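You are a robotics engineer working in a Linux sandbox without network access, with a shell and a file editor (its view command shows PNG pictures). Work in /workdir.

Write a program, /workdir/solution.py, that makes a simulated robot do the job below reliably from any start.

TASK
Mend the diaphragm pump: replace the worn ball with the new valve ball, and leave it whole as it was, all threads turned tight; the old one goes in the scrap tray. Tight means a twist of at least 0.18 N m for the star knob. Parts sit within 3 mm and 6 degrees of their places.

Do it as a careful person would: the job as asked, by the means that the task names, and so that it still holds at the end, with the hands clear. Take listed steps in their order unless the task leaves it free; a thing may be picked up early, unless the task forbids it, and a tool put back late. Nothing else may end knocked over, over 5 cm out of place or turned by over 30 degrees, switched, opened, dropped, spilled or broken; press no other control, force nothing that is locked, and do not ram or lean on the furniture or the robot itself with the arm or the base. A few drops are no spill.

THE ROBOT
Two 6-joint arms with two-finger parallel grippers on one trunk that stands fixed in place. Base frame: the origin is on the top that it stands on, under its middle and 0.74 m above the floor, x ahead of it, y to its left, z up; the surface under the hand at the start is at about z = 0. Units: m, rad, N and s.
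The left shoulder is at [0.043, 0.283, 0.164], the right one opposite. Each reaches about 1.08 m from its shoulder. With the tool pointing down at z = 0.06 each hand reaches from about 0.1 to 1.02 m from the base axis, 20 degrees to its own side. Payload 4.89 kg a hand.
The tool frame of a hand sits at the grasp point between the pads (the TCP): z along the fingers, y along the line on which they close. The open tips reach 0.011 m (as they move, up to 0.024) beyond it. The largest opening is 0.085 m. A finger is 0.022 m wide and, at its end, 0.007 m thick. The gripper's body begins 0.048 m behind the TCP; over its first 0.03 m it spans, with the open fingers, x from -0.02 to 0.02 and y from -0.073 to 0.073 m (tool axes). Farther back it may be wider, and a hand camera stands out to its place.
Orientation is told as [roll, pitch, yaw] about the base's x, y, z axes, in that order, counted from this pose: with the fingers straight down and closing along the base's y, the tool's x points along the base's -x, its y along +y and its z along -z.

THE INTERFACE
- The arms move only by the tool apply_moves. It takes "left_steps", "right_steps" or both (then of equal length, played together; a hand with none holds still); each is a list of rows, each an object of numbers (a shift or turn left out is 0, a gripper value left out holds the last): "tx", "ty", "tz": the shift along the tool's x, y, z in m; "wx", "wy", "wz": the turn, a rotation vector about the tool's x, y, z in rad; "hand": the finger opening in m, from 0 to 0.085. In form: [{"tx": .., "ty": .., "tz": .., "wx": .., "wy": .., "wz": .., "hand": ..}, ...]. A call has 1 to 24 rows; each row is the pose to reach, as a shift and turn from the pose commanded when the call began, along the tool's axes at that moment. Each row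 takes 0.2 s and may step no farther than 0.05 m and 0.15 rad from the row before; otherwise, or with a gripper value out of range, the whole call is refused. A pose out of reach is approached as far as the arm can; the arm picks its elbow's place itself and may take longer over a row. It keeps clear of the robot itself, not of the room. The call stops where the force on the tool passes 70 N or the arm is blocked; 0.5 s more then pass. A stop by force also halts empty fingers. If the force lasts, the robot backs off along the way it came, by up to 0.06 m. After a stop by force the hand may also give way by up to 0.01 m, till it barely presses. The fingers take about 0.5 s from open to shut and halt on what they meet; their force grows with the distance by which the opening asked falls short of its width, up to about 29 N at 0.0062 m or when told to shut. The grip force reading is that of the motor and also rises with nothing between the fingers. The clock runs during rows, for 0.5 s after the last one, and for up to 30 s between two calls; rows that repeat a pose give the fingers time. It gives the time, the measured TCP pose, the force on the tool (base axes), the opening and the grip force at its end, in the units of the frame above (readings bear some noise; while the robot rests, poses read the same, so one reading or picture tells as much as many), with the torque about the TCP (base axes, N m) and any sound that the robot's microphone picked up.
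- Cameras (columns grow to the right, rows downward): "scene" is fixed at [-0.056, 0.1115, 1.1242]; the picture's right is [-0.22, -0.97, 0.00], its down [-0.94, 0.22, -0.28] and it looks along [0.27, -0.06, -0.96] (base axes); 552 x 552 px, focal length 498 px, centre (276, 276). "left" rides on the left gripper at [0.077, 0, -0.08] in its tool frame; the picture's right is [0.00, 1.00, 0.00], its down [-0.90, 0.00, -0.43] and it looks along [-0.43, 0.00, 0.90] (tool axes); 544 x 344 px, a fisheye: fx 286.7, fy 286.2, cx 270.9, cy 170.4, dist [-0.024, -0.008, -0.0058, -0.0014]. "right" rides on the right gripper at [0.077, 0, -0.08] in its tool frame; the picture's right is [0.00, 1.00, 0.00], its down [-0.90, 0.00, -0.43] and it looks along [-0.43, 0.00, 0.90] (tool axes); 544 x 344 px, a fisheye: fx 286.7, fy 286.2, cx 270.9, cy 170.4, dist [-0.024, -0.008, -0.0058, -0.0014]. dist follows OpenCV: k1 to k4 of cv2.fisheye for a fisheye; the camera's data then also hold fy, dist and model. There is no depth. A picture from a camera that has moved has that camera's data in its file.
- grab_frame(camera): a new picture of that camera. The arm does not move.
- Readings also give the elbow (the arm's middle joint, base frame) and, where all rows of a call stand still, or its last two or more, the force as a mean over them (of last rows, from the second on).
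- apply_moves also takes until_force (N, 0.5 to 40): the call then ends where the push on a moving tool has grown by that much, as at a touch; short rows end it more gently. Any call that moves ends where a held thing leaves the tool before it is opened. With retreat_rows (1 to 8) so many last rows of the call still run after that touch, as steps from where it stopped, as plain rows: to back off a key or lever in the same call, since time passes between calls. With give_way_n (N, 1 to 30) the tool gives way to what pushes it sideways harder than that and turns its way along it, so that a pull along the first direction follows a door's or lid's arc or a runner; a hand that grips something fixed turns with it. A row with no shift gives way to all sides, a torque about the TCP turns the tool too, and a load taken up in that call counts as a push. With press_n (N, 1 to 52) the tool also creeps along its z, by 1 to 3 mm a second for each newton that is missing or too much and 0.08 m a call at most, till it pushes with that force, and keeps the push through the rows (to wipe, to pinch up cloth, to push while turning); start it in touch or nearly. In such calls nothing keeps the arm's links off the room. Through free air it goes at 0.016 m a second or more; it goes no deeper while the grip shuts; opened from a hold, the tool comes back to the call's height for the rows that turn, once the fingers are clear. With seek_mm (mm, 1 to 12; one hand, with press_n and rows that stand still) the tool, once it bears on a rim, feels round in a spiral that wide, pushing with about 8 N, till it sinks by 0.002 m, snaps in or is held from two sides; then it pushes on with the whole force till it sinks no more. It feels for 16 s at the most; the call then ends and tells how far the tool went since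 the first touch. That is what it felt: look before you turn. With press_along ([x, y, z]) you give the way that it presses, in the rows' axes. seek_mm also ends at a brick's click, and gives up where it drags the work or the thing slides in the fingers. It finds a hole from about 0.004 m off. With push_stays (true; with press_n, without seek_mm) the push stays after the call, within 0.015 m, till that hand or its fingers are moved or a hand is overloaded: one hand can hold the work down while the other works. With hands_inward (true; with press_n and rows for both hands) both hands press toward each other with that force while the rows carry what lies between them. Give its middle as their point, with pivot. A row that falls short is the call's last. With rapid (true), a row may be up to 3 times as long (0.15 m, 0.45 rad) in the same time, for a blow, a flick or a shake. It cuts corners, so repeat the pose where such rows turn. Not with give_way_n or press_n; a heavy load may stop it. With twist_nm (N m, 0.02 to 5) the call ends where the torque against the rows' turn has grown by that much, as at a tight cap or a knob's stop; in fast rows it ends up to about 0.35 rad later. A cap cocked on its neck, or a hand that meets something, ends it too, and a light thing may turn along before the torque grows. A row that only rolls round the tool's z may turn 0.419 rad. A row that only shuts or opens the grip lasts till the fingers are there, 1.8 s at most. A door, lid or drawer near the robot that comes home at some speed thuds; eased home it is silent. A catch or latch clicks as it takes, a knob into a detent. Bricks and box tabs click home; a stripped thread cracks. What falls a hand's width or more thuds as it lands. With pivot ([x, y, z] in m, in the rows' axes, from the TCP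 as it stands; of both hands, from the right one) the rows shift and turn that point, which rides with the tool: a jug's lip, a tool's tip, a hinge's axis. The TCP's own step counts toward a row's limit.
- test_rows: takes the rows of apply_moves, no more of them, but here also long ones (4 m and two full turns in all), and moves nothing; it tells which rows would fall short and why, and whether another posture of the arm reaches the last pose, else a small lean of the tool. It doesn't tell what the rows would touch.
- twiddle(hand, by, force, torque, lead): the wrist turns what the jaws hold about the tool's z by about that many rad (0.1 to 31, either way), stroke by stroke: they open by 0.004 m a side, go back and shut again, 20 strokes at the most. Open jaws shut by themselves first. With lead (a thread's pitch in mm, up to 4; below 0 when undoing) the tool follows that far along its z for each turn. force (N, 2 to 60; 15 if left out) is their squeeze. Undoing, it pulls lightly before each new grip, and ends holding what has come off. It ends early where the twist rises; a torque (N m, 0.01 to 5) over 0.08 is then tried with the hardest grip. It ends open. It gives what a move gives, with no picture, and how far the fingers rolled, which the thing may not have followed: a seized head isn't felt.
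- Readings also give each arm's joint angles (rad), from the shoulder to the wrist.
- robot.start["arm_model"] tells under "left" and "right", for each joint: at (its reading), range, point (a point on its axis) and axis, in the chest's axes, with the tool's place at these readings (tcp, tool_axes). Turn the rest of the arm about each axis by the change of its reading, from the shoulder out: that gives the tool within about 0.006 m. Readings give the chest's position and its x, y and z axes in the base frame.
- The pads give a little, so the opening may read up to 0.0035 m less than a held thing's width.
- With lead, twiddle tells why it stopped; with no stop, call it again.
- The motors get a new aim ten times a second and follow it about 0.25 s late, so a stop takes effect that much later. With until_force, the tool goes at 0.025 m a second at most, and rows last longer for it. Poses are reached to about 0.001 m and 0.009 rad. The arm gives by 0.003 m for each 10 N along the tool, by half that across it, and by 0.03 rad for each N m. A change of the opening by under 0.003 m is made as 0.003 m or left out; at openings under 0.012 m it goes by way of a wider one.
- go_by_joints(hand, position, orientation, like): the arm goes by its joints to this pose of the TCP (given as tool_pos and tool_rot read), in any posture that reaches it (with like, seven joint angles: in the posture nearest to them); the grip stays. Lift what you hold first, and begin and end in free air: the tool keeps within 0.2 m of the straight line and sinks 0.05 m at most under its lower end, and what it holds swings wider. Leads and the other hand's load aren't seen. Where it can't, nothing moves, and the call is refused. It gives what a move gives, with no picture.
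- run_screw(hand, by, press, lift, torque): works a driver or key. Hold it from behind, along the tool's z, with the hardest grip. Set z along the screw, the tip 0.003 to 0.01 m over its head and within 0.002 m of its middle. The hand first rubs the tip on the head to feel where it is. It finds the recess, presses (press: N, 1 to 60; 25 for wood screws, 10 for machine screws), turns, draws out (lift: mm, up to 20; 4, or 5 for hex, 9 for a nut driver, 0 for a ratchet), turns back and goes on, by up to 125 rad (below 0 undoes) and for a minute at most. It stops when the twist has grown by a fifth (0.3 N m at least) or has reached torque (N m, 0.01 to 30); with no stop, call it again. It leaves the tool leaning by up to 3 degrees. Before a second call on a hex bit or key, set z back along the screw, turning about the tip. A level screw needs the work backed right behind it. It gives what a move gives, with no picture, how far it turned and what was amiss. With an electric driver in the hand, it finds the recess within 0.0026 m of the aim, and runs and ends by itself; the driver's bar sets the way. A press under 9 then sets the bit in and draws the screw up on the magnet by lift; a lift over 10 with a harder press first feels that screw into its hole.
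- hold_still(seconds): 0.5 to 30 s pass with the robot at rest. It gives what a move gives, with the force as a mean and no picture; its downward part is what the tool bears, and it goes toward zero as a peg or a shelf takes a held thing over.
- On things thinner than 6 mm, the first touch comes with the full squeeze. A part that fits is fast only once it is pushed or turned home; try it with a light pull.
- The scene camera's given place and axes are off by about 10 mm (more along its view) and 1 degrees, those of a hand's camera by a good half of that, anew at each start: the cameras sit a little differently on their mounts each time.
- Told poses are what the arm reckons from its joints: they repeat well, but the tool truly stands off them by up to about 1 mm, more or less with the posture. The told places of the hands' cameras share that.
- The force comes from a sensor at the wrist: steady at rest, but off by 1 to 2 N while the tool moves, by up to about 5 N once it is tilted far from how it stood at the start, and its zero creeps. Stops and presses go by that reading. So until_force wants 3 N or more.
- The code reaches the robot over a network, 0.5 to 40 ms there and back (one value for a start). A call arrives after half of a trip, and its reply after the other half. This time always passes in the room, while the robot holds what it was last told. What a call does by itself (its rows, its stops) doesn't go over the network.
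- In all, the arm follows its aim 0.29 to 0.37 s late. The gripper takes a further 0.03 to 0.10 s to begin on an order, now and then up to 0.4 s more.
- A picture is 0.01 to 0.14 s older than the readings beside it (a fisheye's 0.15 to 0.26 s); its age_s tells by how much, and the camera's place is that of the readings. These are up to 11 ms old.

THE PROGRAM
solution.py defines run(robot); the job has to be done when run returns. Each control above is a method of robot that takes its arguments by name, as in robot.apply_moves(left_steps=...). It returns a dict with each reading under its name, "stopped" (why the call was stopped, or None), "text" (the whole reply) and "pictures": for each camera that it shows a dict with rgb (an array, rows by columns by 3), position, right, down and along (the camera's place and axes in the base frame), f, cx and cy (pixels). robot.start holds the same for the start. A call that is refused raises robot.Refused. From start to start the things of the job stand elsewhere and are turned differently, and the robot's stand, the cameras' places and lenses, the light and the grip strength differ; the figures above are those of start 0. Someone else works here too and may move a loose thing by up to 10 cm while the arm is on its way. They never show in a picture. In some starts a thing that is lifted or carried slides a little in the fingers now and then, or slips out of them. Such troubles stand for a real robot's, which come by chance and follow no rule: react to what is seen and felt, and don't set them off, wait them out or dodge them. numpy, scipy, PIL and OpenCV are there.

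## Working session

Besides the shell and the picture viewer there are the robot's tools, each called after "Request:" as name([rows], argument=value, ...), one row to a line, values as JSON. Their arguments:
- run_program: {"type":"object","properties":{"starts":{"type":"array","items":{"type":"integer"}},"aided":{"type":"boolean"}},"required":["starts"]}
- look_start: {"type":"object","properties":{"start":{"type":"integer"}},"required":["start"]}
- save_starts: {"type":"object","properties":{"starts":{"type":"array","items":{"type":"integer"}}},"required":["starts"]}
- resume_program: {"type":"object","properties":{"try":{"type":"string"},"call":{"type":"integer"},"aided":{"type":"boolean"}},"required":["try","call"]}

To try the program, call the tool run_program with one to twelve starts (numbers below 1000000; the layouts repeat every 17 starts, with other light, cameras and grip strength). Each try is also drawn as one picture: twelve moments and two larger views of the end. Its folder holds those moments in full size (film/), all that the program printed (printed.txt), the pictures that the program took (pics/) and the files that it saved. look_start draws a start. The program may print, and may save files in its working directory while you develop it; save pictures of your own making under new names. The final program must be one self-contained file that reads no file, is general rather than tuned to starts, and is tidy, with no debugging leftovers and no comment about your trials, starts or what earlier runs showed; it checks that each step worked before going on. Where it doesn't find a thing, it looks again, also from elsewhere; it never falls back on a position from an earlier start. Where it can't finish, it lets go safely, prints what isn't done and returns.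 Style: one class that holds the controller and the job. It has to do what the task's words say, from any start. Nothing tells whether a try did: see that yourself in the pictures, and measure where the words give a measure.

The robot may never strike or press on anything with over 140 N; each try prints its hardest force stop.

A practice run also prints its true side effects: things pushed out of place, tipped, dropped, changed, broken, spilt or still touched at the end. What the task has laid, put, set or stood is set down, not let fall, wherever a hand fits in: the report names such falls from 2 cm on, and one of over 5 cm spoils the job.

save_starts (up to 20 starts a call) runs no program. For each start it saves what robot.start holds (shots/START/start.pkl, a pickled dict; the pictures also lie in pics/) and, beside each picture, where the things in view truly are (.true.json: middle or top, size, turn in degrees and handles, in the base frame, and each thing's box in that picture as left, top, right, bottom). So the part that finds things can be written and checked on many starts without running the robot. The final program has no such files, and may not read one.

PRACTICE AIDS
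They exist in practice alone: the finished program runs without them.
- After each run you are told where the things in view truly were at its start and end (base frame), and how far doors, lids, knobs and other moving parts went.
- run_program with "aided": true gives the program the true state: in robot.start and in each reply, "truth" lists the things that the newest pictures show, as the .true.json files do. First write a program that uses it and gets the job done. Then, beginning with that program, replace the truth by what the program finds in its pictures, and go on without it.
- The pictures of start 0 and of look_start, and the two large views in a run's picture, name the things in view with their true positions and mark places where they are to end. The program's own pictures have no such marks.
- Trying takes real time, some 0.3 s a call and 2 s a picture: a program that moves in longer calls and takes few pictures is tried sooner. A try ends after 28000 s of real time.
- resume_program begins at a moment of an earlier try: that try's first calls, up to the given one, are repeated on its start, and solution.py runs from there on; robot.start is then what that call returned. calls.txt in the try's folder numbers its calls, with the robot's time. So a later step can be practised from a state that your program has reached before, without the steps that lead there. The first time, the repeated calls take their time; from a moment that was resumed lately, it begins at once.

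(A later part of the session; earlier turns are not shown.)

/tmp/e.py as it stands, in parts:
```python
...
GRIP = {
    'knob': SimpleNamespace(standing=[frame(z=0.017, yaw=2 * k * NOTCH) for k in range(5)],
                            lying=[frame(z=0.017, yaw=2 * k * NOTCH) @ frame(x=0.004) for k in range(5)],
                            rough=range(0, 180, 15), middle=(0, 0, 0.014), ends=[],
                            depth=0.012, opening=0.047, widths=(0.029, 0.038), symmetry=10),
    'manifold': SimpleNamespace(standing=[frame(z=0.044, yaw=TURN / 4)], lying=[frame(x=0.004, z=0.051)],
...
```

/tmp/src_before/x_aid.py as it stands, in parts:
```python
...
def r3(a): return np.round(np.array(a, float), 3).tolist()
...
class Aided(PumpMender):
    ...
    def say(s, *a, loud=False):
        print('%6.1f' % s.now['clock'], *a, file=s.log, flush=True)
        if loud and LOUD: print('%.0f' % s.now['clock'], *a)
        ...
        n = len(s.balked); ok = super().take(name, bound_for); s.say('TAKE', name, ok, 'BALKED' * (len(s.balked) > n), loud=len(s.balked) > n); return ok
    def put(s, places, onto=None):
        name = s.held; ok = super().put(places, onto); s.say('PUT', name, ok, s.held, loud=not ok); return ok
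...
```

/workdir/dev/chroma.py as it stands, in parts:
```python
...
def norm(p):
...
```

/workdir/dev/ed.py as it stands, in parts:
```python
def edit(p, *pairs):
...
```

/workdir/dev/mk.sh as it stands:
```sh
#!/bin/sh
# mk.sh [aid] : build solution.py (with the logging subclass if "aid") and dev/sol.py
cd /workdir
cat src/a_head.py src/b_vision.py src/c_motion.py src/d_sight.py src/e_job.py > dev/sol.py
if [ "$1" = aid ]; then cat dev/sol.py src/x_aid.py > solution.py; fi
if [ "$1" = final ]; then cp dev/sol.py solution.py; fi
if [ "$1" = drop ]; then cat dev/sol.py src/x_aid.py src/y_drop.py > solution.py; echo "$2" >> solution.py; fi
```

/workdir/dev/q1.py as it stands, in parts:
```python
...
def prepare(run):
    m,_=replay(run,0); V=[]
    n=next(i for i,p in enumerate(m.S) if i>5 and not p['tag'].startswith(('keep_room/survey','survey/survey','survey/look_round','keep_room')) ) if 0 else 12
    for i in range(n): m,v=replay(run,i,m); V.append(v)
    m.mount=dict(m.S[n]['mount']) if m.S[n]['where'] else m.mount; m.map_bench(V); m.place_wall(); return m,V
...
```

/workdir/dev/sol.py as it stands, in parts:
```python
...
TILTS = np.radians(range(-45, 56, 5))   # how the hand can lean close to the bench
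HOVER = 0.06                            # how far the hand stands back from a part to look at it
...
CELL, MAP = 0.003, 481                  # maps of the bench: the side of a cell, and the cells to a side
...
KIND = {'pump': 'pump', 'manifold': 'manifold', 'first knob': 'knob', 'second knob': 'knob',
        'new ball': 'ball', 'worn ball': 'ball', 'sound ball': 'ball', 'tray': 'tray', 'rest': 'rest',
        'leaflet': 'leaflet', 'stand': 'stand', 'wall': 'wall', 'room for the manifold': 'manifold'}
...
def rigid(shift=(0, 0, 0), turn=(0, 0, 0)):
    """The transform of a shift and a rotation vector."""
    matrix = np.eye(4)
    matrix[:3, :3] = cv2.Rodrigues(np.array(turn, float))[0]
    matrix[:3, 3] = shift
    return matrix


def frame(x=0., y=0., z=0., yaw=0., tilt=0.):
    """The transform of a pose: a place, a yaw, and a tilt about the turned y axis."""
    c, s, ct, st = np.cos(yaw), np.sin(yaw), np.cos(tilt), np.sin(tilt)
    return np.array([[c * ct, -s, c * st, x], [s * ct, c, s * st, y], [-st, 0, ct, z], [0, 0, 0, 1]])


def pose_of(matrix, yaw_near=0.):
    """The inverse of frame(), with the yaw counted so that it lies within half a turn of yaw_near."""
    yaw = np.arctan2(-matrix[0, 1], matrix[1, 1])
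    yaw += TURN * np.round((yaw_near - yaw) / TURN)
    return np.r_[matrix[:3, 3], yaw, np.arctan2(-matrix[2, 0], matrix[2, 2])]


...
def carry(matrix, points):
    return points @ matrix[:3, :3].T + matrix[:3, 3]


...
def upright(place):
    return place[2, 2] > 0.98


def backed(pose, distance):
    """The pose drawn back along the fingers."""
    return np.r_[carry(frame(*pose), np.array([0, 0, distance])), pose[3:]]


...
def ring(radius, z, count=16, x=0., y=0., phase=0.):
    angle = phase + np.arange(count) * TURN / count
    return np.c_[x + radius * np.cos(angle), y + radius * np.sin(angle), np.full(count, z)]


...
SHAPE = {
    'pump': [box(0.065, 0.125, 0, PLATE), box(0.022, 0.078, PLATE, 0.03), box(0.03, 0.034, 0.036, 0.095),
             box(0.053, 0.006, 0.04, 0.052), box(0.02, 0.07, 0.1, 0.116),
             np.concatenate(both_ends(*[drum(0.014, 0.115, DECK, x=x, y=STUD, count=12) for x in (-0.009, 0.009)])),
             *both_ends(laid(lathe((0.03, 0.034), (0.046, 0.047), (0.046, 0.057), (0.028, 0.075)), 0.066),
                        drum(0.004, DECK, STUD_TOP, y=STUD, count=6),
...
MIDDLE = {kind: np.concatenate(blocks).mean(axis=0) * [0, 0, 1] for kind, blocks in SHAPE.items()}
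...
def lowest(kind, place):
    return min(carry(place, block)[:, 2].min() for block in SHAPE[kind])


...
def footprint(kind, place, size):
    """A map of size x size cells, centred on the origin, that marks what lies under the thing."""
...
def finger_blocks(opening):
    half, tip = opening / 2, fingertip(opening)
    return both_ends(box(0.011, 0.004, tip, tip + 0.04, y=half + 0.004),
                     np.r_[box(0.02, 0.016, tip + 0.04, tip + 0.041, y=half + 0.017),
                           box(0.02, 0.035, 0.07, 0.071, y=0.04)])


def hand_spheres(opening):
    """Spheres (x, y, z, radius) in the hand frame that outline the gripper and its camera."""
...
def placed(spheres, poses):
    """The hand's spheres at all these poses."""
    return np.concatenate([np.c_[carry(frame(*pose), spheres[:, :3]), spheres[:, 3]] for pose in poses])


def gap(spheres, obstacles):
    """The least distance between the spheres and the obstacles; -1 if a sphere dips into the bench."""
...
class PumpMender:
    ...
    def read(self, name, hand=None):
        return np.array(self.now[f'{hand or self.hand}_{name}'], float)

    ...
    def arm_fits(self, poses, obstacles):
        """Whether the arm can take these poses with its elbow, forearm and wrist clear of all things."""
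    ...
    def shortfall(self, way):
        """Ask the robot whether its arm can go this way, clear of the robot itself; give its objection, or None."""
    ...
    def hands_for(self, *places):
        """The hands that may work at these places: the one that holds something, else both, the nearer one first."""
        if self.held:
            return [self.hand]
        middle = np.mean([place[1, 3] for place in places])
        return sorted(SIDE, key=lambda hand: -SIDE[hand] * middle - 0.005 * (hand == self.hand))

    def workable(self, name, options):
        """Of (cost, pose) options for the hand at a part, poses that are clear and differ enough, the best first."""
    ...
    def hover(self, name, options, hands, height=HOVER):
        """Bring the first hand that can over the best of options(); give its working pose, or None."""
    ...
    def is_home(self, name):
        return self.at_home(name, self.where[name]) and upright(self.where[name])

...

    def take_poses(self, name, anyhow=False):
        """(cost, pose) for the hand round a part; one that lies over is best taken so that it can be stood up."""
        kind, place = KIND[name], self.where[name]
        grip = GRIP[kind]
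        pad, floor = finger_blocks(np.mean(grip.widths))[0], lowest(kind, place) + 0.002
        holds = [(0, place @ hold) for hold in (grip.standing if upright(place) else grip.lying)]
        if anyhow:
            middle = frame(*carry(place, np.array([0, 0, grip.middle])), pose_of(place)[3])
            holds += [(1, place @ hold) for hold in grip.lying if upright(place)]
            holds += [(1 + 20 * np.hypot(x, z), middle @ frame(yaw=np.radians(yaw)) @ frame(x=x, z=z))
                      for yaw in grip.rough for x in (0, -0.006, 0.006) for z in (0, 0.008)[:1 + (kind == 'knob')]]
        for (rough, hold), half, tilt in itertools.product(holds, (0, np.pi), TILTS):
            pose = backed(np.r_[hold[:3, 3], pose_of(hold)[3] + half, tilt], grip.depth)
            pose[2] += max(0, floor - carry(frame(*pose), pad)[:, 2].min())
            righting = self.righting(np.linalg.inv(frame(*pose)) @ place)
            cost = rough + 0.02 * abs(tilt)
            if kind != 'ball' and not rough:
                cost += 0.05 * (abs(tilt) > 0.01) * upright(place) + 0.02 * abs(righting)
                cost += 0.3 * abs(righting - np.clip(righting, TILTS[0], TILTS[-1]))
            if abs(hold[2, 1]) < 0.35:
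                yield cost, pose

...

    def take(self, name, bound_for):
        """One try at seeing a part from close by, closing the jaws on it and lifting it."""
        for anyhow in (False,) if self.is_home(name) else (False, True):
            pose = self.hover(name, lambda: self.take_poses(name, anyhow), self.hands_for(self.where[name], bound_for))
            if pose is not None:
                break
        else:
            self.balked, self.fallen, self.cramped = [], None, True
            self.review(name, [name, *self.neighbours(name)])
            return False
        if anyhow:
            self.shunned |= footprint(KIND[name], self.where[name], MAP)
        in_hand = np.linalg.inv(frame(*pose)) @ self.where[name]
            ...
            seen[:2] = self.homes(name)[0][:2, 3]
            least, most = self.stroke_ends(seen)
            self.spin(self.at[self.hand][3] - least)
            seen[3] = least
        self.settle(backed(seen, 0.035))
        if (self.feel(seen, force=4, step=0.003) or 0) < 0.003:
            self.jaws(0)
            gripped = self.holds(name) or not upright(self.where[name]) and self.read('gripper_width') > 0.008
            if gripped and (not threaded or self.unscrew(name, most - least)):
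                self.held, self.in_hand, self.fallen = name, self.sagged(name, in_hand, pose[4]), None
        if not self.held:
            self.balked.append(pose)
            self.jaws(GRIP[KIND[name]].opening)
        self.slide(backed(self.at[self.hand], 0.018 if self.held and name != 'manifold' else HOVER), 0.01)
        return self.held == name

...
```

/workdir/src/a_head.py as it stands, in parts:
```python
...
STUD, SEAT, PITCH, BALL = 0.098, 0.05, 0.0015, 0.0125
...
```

```bash
cd /workdir/dev && cat >> /tmp/e.py <<'EOF'
edit('src/e_job.py',
(("    def take_poses(self, name, anyhow=False):", "            if abs(hold[2, 1]) < 0.35:"),
'''    def take_poses(self, name, need=0):
        """(cost, pose) for the hand round a part; one that lies over is best taken so that it can be stood up.

        At need 0 these are the proper holds, at need 1 the rough ones, and at need 2 those that only serve to drag it.
        """
        kind, place = KIND[name], self.where[name]
        grip = GRIP[kind]
        pad, floor = finger_blocks(np.mean(grip.widths))[0], lowest(kind, place) + 0.002
        by_need = (grip.standing, grip.lying, []) if upright(place) else (grip.lying, [], [])
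        holds = [(0, place @ hold) for hold in by_need[need]]
        for spot in ([], [grip.middle], grip.ends)[need]:
            level = frame(*carry(place, np.array(spot)), pose_of(place)[3])
            holds += [(20 * np.hypot(x, z), level @ frame(yaw=np.radians(yaw)) @ frame(x=x, z=z))
                      for yaw in grip.rough for x in (0, -0.006, 0.006) for z in (0, 0.008)[:1 + (kind == 'knob')]]
        for (off_centre, hold), half, tilt in itertools.product(holds, (0, np.pi), TILTS):
            pose = backed(np.r_[hold[:3, 3], pose_of(hold)[3] + half, tilt], grip.depth)
            pose[2] += max(0, floor - carry(frame(*pose), pad)[:, 2].min())
            righting = self.righting(np.linalg.inv(frame(*pose)) @ place)
            cost = off_centre + 0.02 * abs(tilt)
            if kind != 'ball' and not need:
                cost += 0.05 * (abs(tilt) > 0.01) * upright(place) + 0.02 * abs(righting)
                cost += 0.3 * abs(righting - np.clip(righting, TILTS[0], TILTS[-1]))
'''),
("""    def take(self, name, bound_for):
        \"\"\"One try at seeing a part from close by, closing the jaws on it and lifting it.\"\"\"
        for anyhow in (False,) if self.is_home(name) else (False, True):
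            pose = self.hover(name, lambda: self.take_poses(name, anyhow), self.hands_for(self.where[name], bound_for))
""",
'''    def drag(self, name):
        """Draw the part in the jaws along the bench to where there is more room round it and above its middle."""
        kind, place, start = KIND[name], self.where[name], self.at[self.hand]
        obstacles = self.obstacles(without=name)
        corners = np.maximum(carry(place, np.concatenate(SHAPE[kind])), [-1, -1, 0.004])
        moving = np.r_[np.c_[corners, np.zeros(len(corners))], placed(hand_spheres(GRIP[kind].opening), [start])]
        overhead = np.array([[*carry(place, MIDDLE[kind])[:2], 0.1, 0.08]])
        least, goals = min(0.005, gap(moving, obstacles) - 0.002), []
        for way in ring(0.01, 0):
            for shift in np.outer(range(1, 16), np.r_[way, 0]):
                room = gap(moving + shift, obstacles)
                if room < least or (footprint(kind, rigid(shift[:3]) @ place, MAP) > self.bench).any():
                    break
                gain = min(room, 0.02) + min(gap(overhead + shift, obstacles), 0.02) - 0.05 * np.linalg.norm(shift)
                goals.append((gain, start + np.r_[shift, 0]))
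        for _, goal in sorted(goals, key=lambda option: -option[0]):
            if self.arm_fits([goal, backed(goal, HOVER)], obstacles) and not self.shortfall([goal]):
                self.feel(goal, force=12, step=0.005)
                self.where[name] = rigid(self.at[self.hand][:3] - start[:3]) @ place
                break

    def take(self, name, bound_for):
        """One try at seeing a part from close by, closing the jaws on it and lifting it."""
        for need in range(1 if self.is_home(name) else 3 if GRIP[KIND[name]].ends else 2):
            pose = self.hover(name, lambda: self.take_poses(name, need), self.hands_for(self.where[name], bound_for))
'''),
("""        if anyhow:
            self.shunned""", """        if need:
            self.shunned"""),
("""            if gripped and (not threaded or""", """            if need == 2:
                self.drag(name)
            elif gripped and (not threaded or"""))
EOF
PYTHONPATH=.:$PYTHONPATH python3 /tmp/e.py; ./mk.sh; cat > /tmp/h3.py <<'EOF'
from q1 import *
import sol
def show(run,i=None):
    m,_=prepare(run)
    p=[p for p in m.S if p['where']][-1] if i is None else m.S[i]
    m.where={k:v.copy() for k,v in p['where'].items()}; m.held=None
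    m.shortfall=lambda way: None
    def feel(goal,**k): m.at[m.hand]=goal
    m.feel=feel
    for rnd in range(4):
        P=m.where['manifold']
        print(run,'manifold',np.round(P[:3,3],3),'up',np.round(P[:3,2],2),'axis',np.round(P[:3,1],2))
        got=None
        for need in range(3):
            for hand in m.hands_for(P):
                m.hand=hand
                w=list(itertools.islice(m.workable('manifold',m.take_poses('manifold',need)),8))
                if w and not got: got=(need,hand,w[0]); print('    need',need,hand,len(w),np.round(w[0],3))
        if not got or got[0]<2: break
        m.hand=got[1]; m.at[m.hand]=got[2]; t=time.time(); m.drag('manifold'); print('    drag',np.round(m.at[m.hand]-got[2],3),'%.1fs'%(time.time()-t))
show('028_start154')
for s in (155,156,157,160): show(f'029_start{s}')
EOF
PYTHONPATH=.:$PYTHONPATH python3 /tmp/h3.py
```

```text
028_start154 manifold [ 0.326 -0.145  0.021] up [0.25 0.97 0.  ] axis [-0.97  0.25  0.  ]
    need 2 right 6 [ 0.236 -0.104  0.033  2.885  0.   ]
    drag [-0.009 -0.004  0.     0.     0.   ] 0.0s
028_start154 manifold [ 0.317 -0.149  0.021] up [0.25 0.97 0.  ] axis [-0.97  0.25  0.  ]
    need 2 right 2 [ 0.422 -0.159  0.032 -0.257  0.524]
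    drag [-0.03  0.    0.    0.    0.  ] 0.0s
028_start154 manifold [ 0.287 -0.149  0.021] up [0.25 0.97 0.  ] axis [-0.97  0.25  0.  ]
    need 0 right 2 [ 0.3   -0.099  0.029 -1.827  0.   ]
029_start155 manifold [0.263 0.077 0.026] up [-0.99 -0.13  0.01] axis [ 0.13 -0.99 -0.1 ]
    need 2 left 2 [ 0.233  0.175  0.047 -1.44  -0.262]
    drag [0.09 0.   0.   0.   0.  ] 0.1s
029_start155 manifold [0.353 0.077 0.026] up [-0.99 -0.13  0.01] axis [ 0.13 -0.99 -0.1 ]
    need 0 left 2 [ 0.298  0.07   0.034 -3.011  0.349]
029_start156 manifold [ 0.063 -0.078  0.007] up [-0.27 -0.    0.96] axis [0.17 0.98 0.05]
    need 2 left 5 [ 0.041 -0.182  0.028 -1.742  0.611]
    drag [-0.004 -0.009  0.     0.     0.   ] 0.0s
029_start156 manifold [ 0.059 -0.088  0.007] up [-0.27 -0.    0.96] axis [0.17 0.98 0.05]
    need 2 right 4 [ 0.038 -0.182  0.03   1.4    0.175]
    drag [-0.   -0.06  0.    0.    0.  ] 0.0s
029_start156 manifold [ 0.059 -0.148  0.007] up [-0.27 -0.    0.96] axis [0.17 0.98 0.05]
    need 0 right 8 [ 0.046 -0.148  0.068 -0.171 -0.262]
029_start157 manifold [0.319 0.048 0.021] up [1.   0.02 0.  ] axis [-0.02  1.    0.  ]
029_start160 manifold [0.278 0.079 0.021] up [-1.   -0.07  0.  ] axis [ 0.07 -1.    0.  ]
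    need 2 left 7 [ 0.268 -0.023  0.033 -1.497  0.262]
    drag [0.078 0.078 0.    0.    0.   ] 0.1s
029_start160 manifold [0.355 0.157 0.021] up [-1.   -0.07  0.  ] axis [ 0.07 -1.    0.  ]
    need 0 left 3 [ 0.301  0.153  0.029 -3.068  0.262]
```

```bash
cd /workdir/dev && cat > /tmp/e.py <<'EOF'
from ed import edit
edit('src/a_head.py',
("""                                rough=[90], middle=(0, 0, 0.033), ends=[(0, -STUD, 0.017), (0, STUD, 0.017)],
""","""                                rough=[90], middle=(0, 0, 0.033),
                                ends=[(0, y, 0.017) for y in (-SEAT, SEAT, -STUD, STUD)],
"""))
edit('src/x_aid.py',
("""    def put(s, places, onto=None):""","""    def drag(s, name):
        a = s.at[s.hand].copy(); super().drag(name); s.say('DRAG', name, 'at', r3(a), 'by', r3(s.at[s.hand] - a)[:2], 'w', s.read('gripper_width'), loud=True)
    def put(s, places, onto=None):"""))
EOF
PYTHONPATH=.:$PYTHONPATH python3 /tmp/e.py; ./mk.sh; PYTHONPATH=.:$PYTHONPATH python3 /tmp/h3.py
```

```text
028_start154 manifold [ 0.326 -0.145  0.021] up [0.25 0.97 0.  ] axis [-0.97  0.25  0.  ]
    need 2 right 6 [ 0.236 -0.104  0.033  2.885  0.   ]
    drag [-0.009 -0.004  0.     0.     0.   ] 0.0s
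028_start154 manifold [ 0.317 -0.149  0.021] up [0.25 0.97 0.  ] axis [-0.97  0.25  0.  ]
    need 2 right 2 [ 0.422 -0.159  0.032 -0.257  0.524]
    drag [-0.03  0.    0.    0.    0.  ] 0.0s
028_start154 manifold [ 0.287 -0.149  0.021] up [0.25 0.97 0.  ] axis [-0.97  0.25  0.  ]
    need 0 right 2 [ 0.3   -0.099  0.029 -1.827  0.   ]
029_start155 manifold [0.263 0.077 0.026] up [-0.99 -0.13  0.01] axis [ 0.13 -0.99 -0.1 ]
    need 2 left 2 [ 0.233  0.175  0.047 -1.44  -0.262]
    drag [0.09 0.   0.   0.   0.  ] 0.1s
029_start155 manifold [0.353 0.077 0.026] up [-0.99 -0.13  0.01] axis [ 0.13 -0.99 -0.1 ]
    need 0 left 2 [ 0.298  0.07   0.034 -3.011  0.349]
029_start156 manifold [ 0.063 -0.078  0.007] up [-0.27 -0.    0.96] axis [0.17 0.98 0.05]
    need 2 left 5 [ 0.041 -0.182  0.028 -1.742  0.611]
    drag [-0.004 -0.009  0.     0.     0.   ] 0.0s
029_start156 manifold [ 0.059 -0.088  0.007] up [-0.27 -0.    0.96] axis [0.17 0.98 0.05]
    need 2 right 4 [ 0.038 -0.182  0.03   1.4    0.175]
    drag [-0.   -0.06  0.    0.    0.  ] 0.0s
029_start156 manifold [ 0.059 -0.148  0.007] up [-0.27 -0.    0.96] axis [0.17 0.98 0.05]
    need 0 right 8 [ 0.046 -0.148  0.068 -0.171 -0.262]
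029_start157 manifold [0.319 0.048 0.021] up [1.   0.02 0.  ] axis [-0.02  1.    0.  ]
    need 2 left 8 [ 0.337 -0.002  0.033 -1.55   0.   ]
    drag [-0.018 -0.008  0.     0.     0.   ] 0.1s
029_start157 manifold [0.3   0.04  0.021] up [1.   0.02 0.  ] axis [-0.02  1.    0.  ]
    need 0 left 2 [0.353 0.041 0.029 0.021 0.175]
029_start160 manifold [0.278 0.079 0.021] up [-1.   -0.07  0.  ] axis [ 0.07 -1.    0.  ]
    need 2 left 7 [ 0.268 -0.023  0.033 -1.497  0.262]
    drag [0.078 0.078 0.    0.    0.   ] 0.1s
029_start160 manifold [0.355 0.157 0.021] up [-1.   -0.07  0.  ] axis [ 0.07 -1.    0.  ]
    need 0 left 3 [ 0.301  0.153  0.029 -3.068  0.262]
```

```bash
cd /workdir && cp -r src src_v5 && dev/mk.sh drop "LEFT = {'manifold': 3}; LEAST_Z = 0.08; LOUD = False; WHOLE = False; PATIENCE = 2600" && python3 -c "import ast;ast.parse(open('solution.py').read())"
```

```text
(no output)
```

Request:
run_program(starts=[167,168,169,170,171,172,173,174,175,176,177,178], aided=true)

```text
start 167: the program ran to its end; ended at 672 s after 501 calls; force stops 0; side effects: dp manifold on the floor; picture: runs/030_start167/film.png
truly, at the start (base frame, m): valve ball middle [0.287, -0.052, 0.013], turned -60.0 degrees; outlet manifold middle [0.135, -0.05, 0.149], turned 90.0 degrees; star knob middle [0.135, -0.147, 0.167], turned 90.0 degrees; star knob middle [0.135, 0.049, 0.167], turned 90.0 degrees; scrap tray top [0.04, 0.21, 0.004], turned 90.0 degrees
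truly, at the end (base frame, m): valve ball middle [0.135, -0.1, 0.133], turned 90.0 degrees; valve ball middle [0.135, 0.0, 0.133], turned -47.0 degrees; star knob middle [0.072, 0.108, 0.011], turned 72.0 degrees; worn ball middle [0.039, 0.213, 0.017], turned 134.0 degrees; scrap tray top [0.04, 0.21, 0.004], turned 90.0 degrees
the manifold slipped out
the manifold slipped out
the manifold slipped out
END 672 cpu 67

start 168: the program ran to its end; ended at 540 s after 338 calls; force stops 0; side effects: dp manifold on the floor; picture: runs/030_start168/film.png
truly, at the start (base frame, m): valve ball middle [0.257, -0.148, 0.013], turned -97.0 degrees; outlet manifold middle [0.135, -0.05, 0.149], turned 90.0 degrees; star knob middle [0.135, -0.147, 0.167], turned 90.0 degrees; star knob middle [0.135, 0.049, 0.167], turned 90.0 degrees; scrap tray top [0.04, 0.21, 0.004], turned 90.0 degrees
truly, at the end (base frame, m): valve ball middle [0.135, -0.1, 0.133], turned 90.0 degrees; valve ball middle [0.135, 0.0, 0.133], turned -98.0 degrees; outlet manifold middle [0.591, -0.138, -0.719], turned 66.0 degrees; star knob middle [-0.01, -0.144, 0.011], turned -106.0 degrees; star knob middle [0.072, 0.108, 0.011], turned 71.0 degrees; worn ball middle [0.042, 0.214, 0.017], turned 30.0 degrees; scrap tray top [0.04, 0.21, 0.004], turned 90.0 degrees
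the manifold slipped out
the manifold slipped out
END 540 cpu 38

start 169: the program ran to its end; ended at 2286 s after 1506 calls; force stops 0; side effects: none; picture: runs/030_start169/film.png
truly, at the start (base frame, m): valve ball middle [0.279, 0.015, 0.013], turned -169.0 degrees; outlet manifold middle [0.165, 0.05, 0.149], turned -90.0 degrees; star knob middle [0.165, 0.147, 0.167], turned -90.0 degrees; star knob middle [0.165, -0.049, 0.167], turned -90.0 degrees; scrap tray top [0.26, -0.21, 0.004], turned -90.0 degrees; leaflet middle [0.454, -0.016, 0.133], turned -99.0 degrees; diaphragms carton middle [0.63, 0.58, 0.025], turned -85.0 degrees; scrap tray middle [0.26, -0.21, 0.014], turned -90.0 degrees
truly, at the end (base frame, m): valve ball middle [0.165, 0.1, 0.133], turned -90.0 degrees; valve ball middle [0.585, 0.512, 0.013], turned 77.0 degrees; outlet manifold middle [0.363, 0.094, 0.021], turned -101.0 degrees; star knob middle [0.395, 0.097, 0.014], turned -24.0 degrees; star knob middle [0.27, -0.083, 0.011], turned 25.0 degrees; worn ball middle [0.26, -0.207, 0.017], turned -91.0 degrees; scrap tray top [0.26, -0.21, 0.004], turned -90.0 degrees
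the manifold slipped out
END 2286 cpu 328

start 170: the program ran to its end; ended at 1162 s after 734 calls; force stops 0; side effects: none; picture: runs/030_start170/film.png
truly, at the start (base frame, m): valve ball middle [0.023, -0.101, 0.013], turned 16.0 degrees; outlet manifold middle [0.165, 0.05, 0.149], turned -90.0 degrees; star knob middle [0.165, 0.147, 0.167], turned -90.0 degrees; star knob middle [0.165, -0.049, 0.167], turned -90.0 degrees; scrap tray top [0.26, -0.21, 0.004], turned -90.0 degrees; leaflet middle [0.478, -0.053, 0.133], turned -97.0 degrees
truly, at the end (base frame, m): outlet manifold middle [0.165, 0.05, 0.149], turned -90.0 degrees; star knob middle [0.356, 0.208, 0.011], turned -16.0 degrees; star knob middle [0.271, -0.099, 0.011], turned -38.0 degrees; worn ball middle [0.259, -0.207, 0.017], turned -91.0 degrees; scrap tray top [0.26, -0.21, 0.004], turned -90.0 degrees
the manifold slipped out
the manifold slipped out
the manifold slipped out
the manifold slipped out
the manifold slipped out
END 1162 cpu 140

start 171: the program ran to its end; ended at 1416 s after 784 calls; force stops 0; side effects: none; picture: runs/030_start171/film.png
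truly, at the start (base frame, m): valve ball middle [0.255, 0.09, 0.013], turned -129.0 degrees; outlet manifold middle [0.165, 0.05, 0.149], turned -90.0 degrees; star knob middle [0.165, 0.147, 0.167], turned -90.0 degrees; star knob middle [0.165, -0.049, 0.167], turned -90.0 degrees; scrap tray top [0.26, -0.21, 0.004], turned -90.0 degrees; leaflet middle [0.402, 0.121, 0.133], turned -92.0 degrees; scrap tray middle [0.26, -0.21, 0.014], turned -90.0 degrees
truly, at the end (base frame, m): valve ball middle [0.165, 0.1, 0.133], turned -89.0 degrees; valve ball middle [0.165, 0.0, 0.133], turned -101.0 degrees; outlet manifold middle [0.309, 0.035, 0.027], turned -89.0 degrees; star knob middle [0.264, 0.385, 0.014], turned 77.0 degrees; star knob middle [0.234, -0.109, 0.011], turned -39.0 degrees; worn ball middle [0.26, -0.212, 0.017], turned -90.0 degrees; scrap tray top [0.26, -0.21, 0.004], turned -90.0 degrees
the first knob slipped out
the manifold slipped out
END 1416 cpu 276

start 172: the program ran to its end; ended at 760 s after 474 calls; force stops 0; side effects: none; picture: runs/030_start172/film.png
truly, at the start (base frame, m): valve ball middle [0.071, -0.13, 0.013], turned -61.0 degrees; outlet manifold middle [0.165, 0.05, 0.149], turned -90.0 degrees; star knob middle [0.165, 0.147, 0.167], turned -90.0 degrees; star knob middle [0.165, -0.049, 0.167], turned -90.0 degrees; scrap tray top [0.26, -0.21, 0.004], turned -90.0 degrees; leaflet middle [0.517, 0.139, 0.133], turned -83.0 degrees; valve seats carton middle [0.63, -0.48, 0.025], turned -93.0 degrees; scrap tray middle [0.26, -0.21, 0.014], turned -90.0 degrees
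truly, at the end (base frame, m): outlet manifold middle [0.165, 0.05, 0.149], turned -90.0 degrees; star knob middle [0.252, 0.216, 0.011], turned 143.0 degrees; star knob middle [0.234, -0.107, 0.011], turned -37.0 degrees; worn ball middle [0.26, -0.208, 0.017], turned -91.0 degrees; scrap tray top [0.26, -0.21, 0.004], turned -90.0 degrees
the manifold slipped out
the manifold slipped out
the manifold slipped out
END 760 cpu 84

start 173: the program ran to its end; ended at 650 s after 398 calls; force stops 0; side effects: dp manifold on the floor; picture: runs/030_start173/film.png
truly, at the start (base frame, m): valve ball middle [0.277, -0.048, 0.013], turned 137.0 degrees; outlet manifold middle [0.135, -0.05, 0.149], turned 90.0 degrees; star knob middle [0.135, -0.147, 0.167], turned 90.0 degrees; star knob middle [0.135, 0.049, 0.167], turned 90.0 degrees; scrap tray top [0.04, 0.21, 0.004], turned 90.0 degrees
truly, at the end (base frame, m): valve ball middle [0.135, -0.1, 0.133], turned 90.0 degrees; valve ball middle [0.135, 0.0, 0.133], turned 137.0 degrees; outlet manifold middle [0.862, -0.291, -0.713], turned 101.0 degrees; star knob middle [-0.01, -0.146, 0.011], turned -109.0 degrees; star knob middle [0.073, 0.109, 0.011], turned 70.0 degrees; worn ball middle [0.039, 0.208, 0.017], turned 30.0 degrees; scrap tray top [0.04, 0.21, 0.004], turned 90.0 degrees
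the manifold slipped out
the manifold slipped out
END 650 cpu 58

start 174: the program ran to its end; ended at 934 s after 554 calls; force stops 0; side effects: none; picture: runs/030_start174/film.png
truly, at the start (base frame, m): valve ball middle [0.051, -0.067, 0.013], turned -44.0 degrees; outlet manifold middle [0.165, 0.05, 0.149], turned -90.0 degrees; star knob middle [0.165, 0.147, 0.167], turned -90.0 degrees; star knob middle [0.165, -0.049, 0.167], turned -90.0 degrees; scrap tray top [0.227, -0.18, 0.004], turned 93.0 degrees; leaflet middle [0.487, -0.021, 0.133], turned -79.0 degrees
truly, at the end (base frame, m): outlet manifold middle [0.165, 0.05, 0.149], turned -90.0 degrees; star knob middle [0.336, 0.065, 0.014], turned -123.0 degrees; star knob middle [0.314, -0.152, 0.011], turned 37.0 degrees; worn ball middle [0.225, -0.176, 0.017], turned -87.0 degrees; scrap tray top [0.227, -0.18, 0.004], turned 93.0 degrees
the first knob slipped out
the manifold slipped out
the manifold slipped out
the manifold slipped out
END 934 cpu 119

start 175: the program ran to its end; ended at 1100 s after 657 calls; force stops 0; side effects: none; picture: runs/030_start175/film.png
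truly, at the start (base frame, m): valve ball middle [0.04, 0.095, 0.013], turned -82.0 degrees; outlet manifold middle [0.165, 0.05, 0.149], turned -90.0 degrees; star knob middle [0.165, 0.147, 0.167], turned -90.0 degrees; star knob middle [0.165, -0.049, 0.167], turned -90.0 degrees; scrap tray top [0.26, -0.21, 0.004], turned -90.0 degrees; leaflet middle [0.523, 0.042, 0.133], turned -79.0 degrees
truly, at the end (base frame, m): valve ball middle [0.165, 0.1, 0.133], turned -90.0 degrees; valve ball middle [0.165, 0.0, 0.133], turned -67.0 degrees; outlet manifold middle [0.165, 0.049, 0.149], turned -90.0 degrees; star knob middle [0.251, 0.216, 0.011], turned 142.0 degrees; star knob middle [0.342, -0.008, 0.011], turned 35.0 degrees; worn ball middle [0.263, -0.213, 0.017], turned -89.0 degrees; scrap tray top [0.26, -0.211, 0.004], turned -90.0 degrees
the manifold slipped out
the manifold slipped out
the manifold slipped out
END 1100 cpu 163

start 176: the program ran to its end; ended at 1004 s after 615 calls; force stops 0; side effects: none; picture: runs/030_start176/film.png
truly, at the start (base frame, m): valve ball middle [0.047, -0.181, 0.013], turned 46.0 degrees; outlet manifold middle [0.165, 0.05, 0.149], turned -90.0 degrees; star knob middle [0.165, 0.147, 0.167], turned -90.0 degrees; star knob middle [0.165, -0.049, 0.167], turned -90.0 degrees; scrap tray top [0.26, -0.21, 0.004], turned -90.0 degrees; leaflet middle [0.522, 0.187, 0.133], turned -90.0 degrees
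truly, at the end (base frame, m): outlet manifold middle [0.165, 0.05, 0.149], turned -90.0 degrees; star knob middle [0.279, 0.206, 0.011], turned -36.0 degrees; star knob middle [0.234, -0.108, 0.011], turned -37.0 degrees; worn ball middle [0.262, -0.213, 0.017], turned -90.0 degrees; scrap tray top [0.26, -0.21, 0.004], turned -90.0 degrees; leaflet middle [0.522, 0.187, 0.133], turned -90.0 degrees
the manifold slipped out
the manifold slipped out
the manifold slipped out
END 1004 cpu 119

start 177: the program ran to its end; ended at 1143 s after 717 calls; force stops 1, the hardest at 70 N; side effects: none; picture: runs/030_start177/film.png
truly, at the start (base frame, m): valve ball middle [0.255, -0.1, 0.013], turned 118.0 degrees; outlet manifold middle [0.165, 0.05, 0.149], turned -90.0 degrees; star knob middle [0.165, 0.147, 0.167], turned -90.0 degrees; star knob middle [0.165, -0.049, 0.167], turned -90.0 degrees; scrap tray top [0.26, -0.21, 0.004], turned -90.0 degrees; leaflet middle [0.522, -0.026, 0.133], turned -76.0 degrees; valve seats carton middle [0.63, -0.48, 0.025], turned -93.0 degrees; scrap tray middle [0.26, -0.21, 0.014], turned -90.0 degrees
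truly, at the end (base frame, m): outlet manifold middle [0.165, 0.05, 0.149], turned -90.0 degrees; star knob middle [0.268, 0.244, 0.014], turned 9.0 degrees; star knob middle [0.422, -0.069, 0.014], turned 105.0 degrees; worn ball middle [0.26, -0.211, 0.017], turned -90.0 degrees; scrap tray top [0.26, -0.21, 0.004], turned -90.0 degrees
the manifold slipped out
the manifold slipped out
the manifold slipped out
END 1143 cpu 138

start 178: the program ran to its end; ended at 739 s after 465 calls; force stops 0; side effects: none; picture: runs/030_start178/film.png
truly, at the start (base frame, m): valve ball middle [0.253, 0.045, 0.013], turned 154.0 degrees; outlet manifold middle [0.135, -0.05, 0.149], turned 90.0 degrees; star knob middle [0.135, -0.147, 0.167], turned 90.0 degrees; star knob middle [0.135, 0.049, 0.167], turned 90.0 degrees; scrap tray top [0.04, 0.21, 0.004], turned 90.0 degrees
truly, at the end (base frame, m): valve ball middle [0.135, -0.1, 0.133], turned 90.0 degrees; valve ball middle [0.135, 0.0, 0.133], turned 152.0 degrees; outlet manifold middle [0.135, -0.05, 0.149], turned 90.0 degrees; star knob middle [-0.011, -0.145, 0.011], turned -107.0 degrees; star knob middle [0.072, 0.109, 0.011], turned 71.0 degrees; worn ball middle [0.041, 0.207, 0.017], turned 30.0 degrees; scrap tray top [0.04, 0.21, 0.004], turned 90.0 degrees
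the manifold slipped out
the manifold slipped out
the manifold slipped out
END 739 cpu 65
```

```bash
cd /workdir && grep -hE "DROP|DRAG|FAILED|STOP" runs/030_start1*/log.txt | wc -l; for s in 167 168 169 170 171 172 173 174 175 176 177 178; do echo == $s; grep -E "DROP|DRAG|FAILED|STOP|BALKED" runs/030_start$s/log.txt | cut -c1-150 | head -12; done
```

```text
44
== 167
 372.5 STOP stopped in row 6 (left hand): the held thing left the tool; the commanded pose is now the measured one [0.135, -0.051, 0.239, 1.566, -0.0]
 418.6 DROP manifold from [0.231, -0.139, 0.06] to ([0.227, -0.157, 0.027], 0, 'way 0.019')
 665.4 DROP manifold from [0.184, -0.078, 0.182] to ([-0.192, -0.463, -0.713], 0, 'way 0.538')
 665.4 FAILED close_pump () on the floor
== 168
 365.9 DROP manifold from [0.257, 0.035, 0.061] to ([0.239, 0.037, 0.027], 0, 'way 0.018')
 532.5 DROP manifold from [0.208, 0.016, 0.168] to ([0.591, -0.138, -0.719], 90, 'way 0.413')
 532.5 FAILED close_pump () on the floor
== 169
 371.8 DROP manifold from [0.233, 0.118, 0.182] to ([0.363, 0.094, 0.021], 90, 'way 0.132')
 882.9 TAKE new ball False BALKED
 901.1 TAKE new ball False BALKED
 970.7 TAKE new ball False BALKED
1243.7 TAKE new ball False BALKED
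1318.2 TAKE new ball False BALKED
1386.2 TAKE new ball False BALKED
1728.1 TAKE new ball False BALKED
1987.0 TAKE new ball False BALKED
1999.3 TAKE new ball False BALKED
2277.3 TAKE new ball False BALKED
2277.3 FAILED fill_seats () it takes too long
== 170
 365.4 DROP manifold from [0.302, 0.043, 0.06] to ([0.268, 0.045, 0.027], 0, 'way 0.034')
 513.5 DROP manifold from [0.167, 0.049, 0.182] to ([0.331, 0.125, 0.021], 90, 'way 0.181')
 582.8 STOP stopped in row 6 (left hand): the held thing left the tool; the commanded pose is now the measured one [0.378, 0.123, 0.082, -0.045, 0.347
 706.5 DROP manifold from [0.243, 0.108, 0.154] to ([0.284, 0.106, 0.021], 90, 'way 0.041')
 907.6 STOP stopped in row 6 (left hand): the held thing left the tool; the commanded pose is now the measured one [0.293, 0.259, 0.077, 1.052, -0.527
== 171
 203.3 STOP stopped in row 10 (left hand): the held thing left the tool; the commanded pose is now the measured one [0.252, 0.216, 0.081, -2.515, -0.0
 408.7 DROP manifold from [0.214, 0.022, 0.182] to ([0.314, 0.036, 0.027], 0, 'way 0.101')
 839.2 FAILED take_off ('manifold',) the manifold is nowhere to be seen
1403.6 FAILED close_pump () the manifold is nowhere to be seen
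== 172
 368.4 DROP manifold from [0.263, 0.075, 0.154] to ([0.271, 0.074, 0.027], 0, 'way 0.008')
 508.1 DROP manifold from [0.245, 0.064, 0.085] to ([0.272, 0.073, 0.027], 0, 'way 0.029')
 568.0 DROP manifold from [0.191, 0.052, 0.182] to ([0.392, 0.088, 0.027], 0, 'way 0.205')
== 173
 376.8 DROP manifold from [0.189, 0.015, 0.183] to ([0.287, 0.042, 0.021], 90, 'way 0.102')
 643.4 DROP manifold from [0.135, -0.049, 0.182] to ([0.862, -0.291, -0.713], 0, 'way 0.766')
 643.4 FAILED close_pump () on the floor
== 174
 196.8 STOP stopped in row 13 (left hand): the held thing left the tool; the commanded pose is now the measured one [0.279, 0.207, 0.167, 1.256, 0.004
 412.6 DROP manifold from [0.253, 0.05, 0.115] to ([0.253, 0.049, 0.027], 0, 'way 0.001')
 714.4 DROP manifold from [0.345, 0.165, 0.182] to ([0.356, 0.192, 0.027], 0, 'way 0.029')
 844.6 DROP manifold from [0.286, 0.176, 0.141] to ([0.296, 0.167, 0.027], 0, 'way 0.013')
== 175
 366.2 DROP manifold from [0.236, 0.048, 0.182] to ([0.275, 0.097, 0.021], 90, 'way 0.063')
 701.9 DROP manifold from [0.368, 0.389, 0.06] to ([0.315, 0.413, 0.021], 90, 'way 0.058')
 994.4 DROP manifold from [0.402, -0.263, 0.06] to ([0.41, -0.277, 0.027], 0, 'way 0.016')
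== 176
 358.1 DROP manifold from [0.29, 0.05, 0.06] to ([0.279, 0.047, 0.027], 0, 'way 0.011')
 552.5 DROP manifold from [0.2, 0.036, 0.182] to ([0.312, -0.01, 0.021], 90, 'way 0.121')
 897.4 DROP manifold from [0.226, 0.035, 0.135] to ([0.336, 0.028, 0.027], 0, 'way 0.110')
== 177
 357.3 DROP manifold from [0.221, 0.069, 0.182] to ([0.368, 0.047, 0.021], 90, 'way 0.149')
 758.3 DROP manifold from [0.328, 0.198, 0.111] to ([0.339, 0.218, 0.027], 0, 'way 0.023')
 805.7 STOP stopped in row 1 (left hand): the force on the tool passed its limit at 70 N (the readings are from after the  [0.338, 0.219, 0.059, 1.906
 808.7 TAKE manifold False BALKED
 891.3 DROP manifold from [0.271, 0.141, 0.06] to ([0.237, 0.149, 0.023], 85, 'way 0.035')
 954.2 DRAG manifold at [0.289, 0.067, 0.033, -1.111, -0.0] by [0.0, 0.07] w 0.034
 957.0 TAKE manifold False BALKED
 998.3 DRAG manifold at [0.289, 0.137, 0.033, -1.111, -0.0] by [-0.007, 0.007] w 0.034
1001.1 TAKE manifold False BALKED
== 178
 379.0 DROP manifold from [0.246, -0.113, 0.088] to ([0.237, -0.116, 0.027], 0, 'way 0.010')
 590.4 DROP manifold from [0.25, -0.102, 0.11] to ([0.27, -0.118, 0.027], 0, 'way 0.026')
 649.9 DROP manifold from [0.27, -0.117, 0.098] to ([0.263, -0.114, 0.027], 0, 'way 0.008')
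```

```bash
cd /workdir && grep -nE "STEP|SEARCH|FOUND|HOVER|TAKE|PUT|AGAIN|DROP" runs/030_start169/log.txt | sed -n '/DROP/,$p' | cut -c1-175 | head -50
```

```text
229: 371.8 DROP manifold from [0.233, 0.118, 0.182] to ([0.363, 0.094, 0.021], 90, 'way 0.132')
230: 371.8 SEARCH manifold [0.233, 0.118, 0.0] []
331: 559.1 FOUND after 27 manifold [0.391, 0.089, 0.021] err [10.1, -2.2, 0.2] yaw 0.3 tilt 90/90 [(0.57, -0.1), (0.56, 0.0)]
333: 559.1 STEP review ('pump', ('worn ball', 'sound ball'))
345: 577.3 FOUND worn ball [0.166, -0.0, 0.133] err [0.6, -0.1, 0.0] yaw -0.0 tilt 0/0 []
347: 577.3 FOUND sound ball [0.165, 0.1, 0.133] err [0.5, -0.1, 0.0] yaw -0.0 tilt 0/0 []
349: 577.3 STEP scrap ()
355: 594.0 HOVER worn ball right held None [0.166, 0.0, 0.151, -0.652, 0.0]
358: 595.0 AGAIN worn ball [0.166, 0.0, 0.133] err [1.0, 0.4, 0.0] yaw 0.0 tilt 0/0 []
363: 601.6 TAKE worn ball True 
366: 609.9 HOVER worn ball right held worn ball [0.26, -0.207, 0.035, -0.655, 0.0]
369: 610.9 AGAIN tray [0.261, -0.209, 0.0] err [1.2, 1.1, 0.0] yaw -0.3 tilt 0/None [(0.84, 1.0)]
376: 620.4 AGAIN worn ball [0.261, -0.208, 0.017] err [1.1, -0.8, -0.4] yaw 0.0 tilt 0/1 [(1.0, 1.0)]
377: 620.4 PUT worn ball True None
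379: 620.4 STEP fill_seats ()
384: 635.9 HOVER new ball left held None [0.28, 0.015, 0.031, -2.88, 0.0]
387: 636.9 SEARCH new ball [0.28, 0.015, 0.013] [(-1.0, 1.0)]
455: 751.2 FOUND after 18 new ball [0.268, -0.074, 0.013] err [103.2, -174.4, -120.4] yaw 0.0 tilt 0/0 [(0.95, 1.0)]
456: 751.2 TAKE new ball False 
461: 767.8 HOVER new ball right held None [0.271, -0.087, 0.027, -1.309, 0.785]
464: 768.8 AGAIN new ball [0.268, -0.079, 0.013] err [103.3, -178.8, -120.4] yaw 0.0 tilt 0/0 [(0.42, 1.0)]
465: 768.8 TAKE new ball False 
467: 772.5 HOVER new ball right held None [0.268, -0.079, 0.031, -1.047, 0.0]
470: 773.5 SEARCH new ball [0.268, -0.079, 0.013] [(0.0, 1.0)]
526: 860.5 FOUND after 15 new ball [0.268, -0.074, 0.013] err [102.9, -174.4, -120.4] yaw 0.0 tilt 0/0 [(0.94, 1.0)]
527: 860.5 TAKE new ball False 
531: 873.4 HOVER new ball right held None [0.268, -0.074, 0.031, -1.309, 0.0]
534: 874.5 AGAIN new ball [0.268, -0.074, 0.013] err [102.9, -174.4, -120.4] yaw 0.0 tilt 0/0 [(-0.17, 1.0)]
540: 882.9 TAKE new ball False BALKED
543: 891.6 HOVER new ball right held None [0.268, -0.074, 0.031, 1.833, 0.0]
546: 892.7 AGAIN new ball [0.269, -0.077, 0.013] err [103.6, -176.5, -120.4] yaw 0.0 tilt 0/0 [(0.43, 1.0)]
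552: 901.1 TAKE new ball False BALKED
554: 904.4 HOVER new ball right held None [0.268, -0.073, 0.03, 1.702, 0.175]
557: 905.4 SEARCH new ball [0.269, -0.077, 0.013] [(0.0, 1.0)]
589: 954.0 FOUND after 9 new ball [0.27, -0.074, 0.013] err [105.0, -173.5, -120.4] yaw 0.0 tilt 0/0 [(0.69, 1.0)]
590: 954.0 TAKE new ball False 
593: 961.0 HOVER new ball right held None [0.27, -0.07, 0.03, -1.571, -0.175]
596: 962.0 AGAIN new ball [0.27, -0.074, 0.013] err [105.0, -173.5, -120.4] yaw 0.0 tilt 0/0 [(-0.02, 1.0)]
602: 970.7 TAKE new ball False BALKED
605: 979.6 HOVER new ball right held None [0.27, -0.07, 0.03, 1.571, 0.175]
608: 980.6 SEARCH new ball [0.27, -0.074, 0.013] [(0.0, 1.0)]
641:1029.6 FOUND after 9 new ball [0.274, -0.08, 0.013] err [108.8, -179.8, -120.4] yaw 0.0 tilt 0/0 [(0.64, 1.0)]
642:1029.6 TAKE new ball False 
646:1039.0 HOVER new ball right held None [0.274, -0.08, 0.031, 0.393, 0.0]
649:1040.0 SEARCH new ball [0.274, -0.08, 0.013] [(0.0, 1.0)]
691:1103.3 FOUND after 12 new ball [0.269, -0.074, 0.013] err [103.8, -173.7, -120.4] yaw 0.0 tilt 0/0 [(0.68, 1.0)]
692:1103.3 TAKE new ball False 
695:1109.9 HOVER new ball right held None [0.269, -0.077, 0.03, -1.44, 0.175]
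698:1110.9 SEARCH new ball [0.269, -0.074, 0.013] [(0.0, 1.0)]
767:1221.0 FOUND after 18 new ball [0.27, -0.074, 0.013] err [105.1, -174.0, -120.4] yaw 0.0 tilt 0/0 [(0.96, 1.0)]
```

```bash
cd /workdir && awk '$1>757 && $1<810' runs/030_start177/log.txt | grep -vE "LOOK|hold_still" | cut -c1-230 | tail -16; awk '$1>891 && $1<1100' runs/030_start177/log.txt | grep -E "SEARCH|FOUND|HOVER|TAKE|PUT|AGAIN|DRAG" | cut -c1-170
```

```text
 793.4 FOUND new ball [0.164, 0.0, 0.133] err [-0.6, 0.3, 0.0] yaw -0.0 tilt 0/4 []
 793.4 LOCATE sound ball 3 1.00 [0.164, 0.1, 0.133]
 793.4 FOUND sound ball [0.164, 0.1, 0.133] err [-0.7, 0.3, 0.0] yaw -0.0 tilt 0/0 []
 793.4 STEP fill_seats ()
 794.7     apply_moves 1 {} left [0.1641, 0.0504, 0.25, 0.8, 0.003] w 0.0564 F [-0.6, 0.6, 0.5] T [-0.11, -0.09, 0.0]  
 798.5     apply_moves 14 {} left [0.3379, 0.2187, 0.1169, 1.903, -0.002] w 0.0564 F [-1.1, 0.3, 1.3] T [-0.07, -0.16, 0.01]  
 798.5 HOVER manifold left held None [0.338, 0.219, 0.056, 1.904, 0.0]
 799.5 AGAIN manifold [0.338, 0.219, 0.0] err [-0.6, 0.7, 0.0] yaw 0.1 tilt 0/0 [(0.52, 1.0)]
 800.8     apply_moves 3 {} left [0.3392, 0.2189, 0.0904, 1.903, -0.002] w 0.0564 F [-2.2, 0.0, 0.5] T [-0.02, -0.31, 0.01]  
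 801.6     apply_moves 1 {} left [0.3382, 0.2186, 0.0915, 1.903, -0.002] w 0.0564 F [-1.7, 0.4, 0.4] T [-0.07, -0.24, 0.0]  
 804.6     apply_moves 12 {'until_force': 4} left [0.3379, 0.2185, 0.0556, 1.903, -0.002] w 0.0564 F [-1.0, 0.6, 0.3] T [-0.11, -0.15, 0.0]  
 805.7     apply_moves 1 {} left [0.3381, 0.2186, 0.0594, 1.906, 0.001] w 0.006 F [-1.1, 0.6, 0.4] T [-0.11, -0.14, 0.01] stopped in row 1 (left hand): the force on the tool passed its limit at 70 N (the readings are from after th
 805.7 STOP stopped in row 1 (left hand): the force on the tool passed its limit at 70 N (the readings are from after the  [0.338, 0.219, 0.059, 1.906, 0.001]
 806.9     apply_moves 1 {} left [0.338, 0.2184, 0.0595, 1.906, 0.001] w 0.056 F [-1.0, 1.0, 0.0] T [-0.15, -0.14, 0.01]  
 808.7     apply_moves 6 {} left [0.3377, 0.2185, 0.1194, 1.906, 0.001] w 0.056 F [-0.8, 0.5, 0.0] T [-0.1, -0.1, -0.02]  
 808.7 TAKE manifold False BALKED
 891.3 SEARCH manifold [0.271, 0.14, 0.0] []
 907.5 FOUND after 3 manifold [0.261, 0.162, 0.021] err [8.9, 5.9, -1.8] yaw 0.3 tilt 90/85 [(0.7, 0.0), (0.41, 0.3)]
 927.4 FOUND new ball [0.164, 0.0, 0.133] err [-0.6, 0.3, 0.0] yaw -0.0 tilt 0/4 []
 927.4 FOUND sound ball [0.164, 0.1, 0.133] err [-0.7, 0.3, 0.0] yaw -0.0 tilt 0/0 []
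 937.1 HOVER manifold right held None None
 937.1 HOVER manifold right held None None
 944.1 HOVER manifold left held None [0.289, 0.067, 0.033, -1.111, 0.0]
 945.1 AGAIN manifold [0.261, 0.162, 0.021] err [8.9, 5.9, -1.8] yaw 0.3 tilt 90/85 [(0.5, 0.0)]
 954.2 DRAG manifold at [0.289, 0.067, 0.033, -1.111, -0.0] by [0.0, 0.07] w 0.034
 957.0 TAKE manifold False BALKED
 973.7 FOUND new ball [0.164, 0.0, 0.133] err [-0.6, 0.3, 0.0] yaw -0.0 tilt 0/4 []
 973.7 FOUND sound ball [0.164, 0.1, 0.133] err [-0.7, 0.3, 0.0] yaw -0.0 tilt 0/0 []
 982.1 HOVER manifold right held None None
 982.1 HOVER manifold right held None None
 988.2 HOVER manifold left held None [0.289, 0.137, 0.033, -1.111, 0.0]
 989.2 AGAIN manifold [0.261, 0.232, 0.021] err [6.9, 6.9, 0.2] yaw 0.3 tilt 90/90 [(0.5, 0.0)]
 998.3 DRAG manifold at [0.289, 0.137, 0.033, -1.111, -0.0] by [-0.007, 0.007] w 0.034
1001.1 TAKE manifold False BALKED
1017.8 FOUND new ball [0.164, 0.0, 0.133] err [-0.6, 0.3, 0.0] yaw -0.0 tilt 0/4 []
1017.8 FOUND sound ball [0.164, 0.1, 0.133] err [-0.7, 0.3, 0.0] yaw -0.0 tilt 0/0 []
1021.3 HOVER manifold left held None [0.208, 0.217, 0.029, -2.682, 0.0]
1022.3 AGAIN manifold [0.254, 0.239, 0.021] err [7.8, 6.9, 0.2] yaw 0.3 tilt 90/90 [(0.34, 0.0)]
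1029.6 TAKE manifold True 
1046.9 HOVER manifold left held manifold [0.365, 0.387, 0.062, 3.143, -0.785]
1055.8 SEARCH manifold [0.378, 0.387, 0.007] []
1071.6 FOUND after 3 manifold [0.392, 0.387, 0.0] err [-1.0, 0.3, 0.0] yaw 0.4 tilt 0/0 [(0.67, 1.0), (0.43, -1.0)]
1071.6 PUT manifold True None
1093.2 FOUND new ball [0.164, 0.0, 0.133] err [-0.6, 0.3, 0.0] yaw -0.0 tilt 0/4 []
1093.2 FOUND sound ball [0.164, 0.1, 0.133] err [-0.7, 0.3, 0.0] yaw -0.0 tilt 0/0 []
1097.4 HOVER manifold left held None [0.392, 0.387, 0.056, 1.578, 0.0]
1098.4 AGAIN manifold [0.392, 0.387, 0.0] err [-0.9, 0.3, 0.0] yaw 0.4 tilt 0/0 [(0.6, 1.0)]
```

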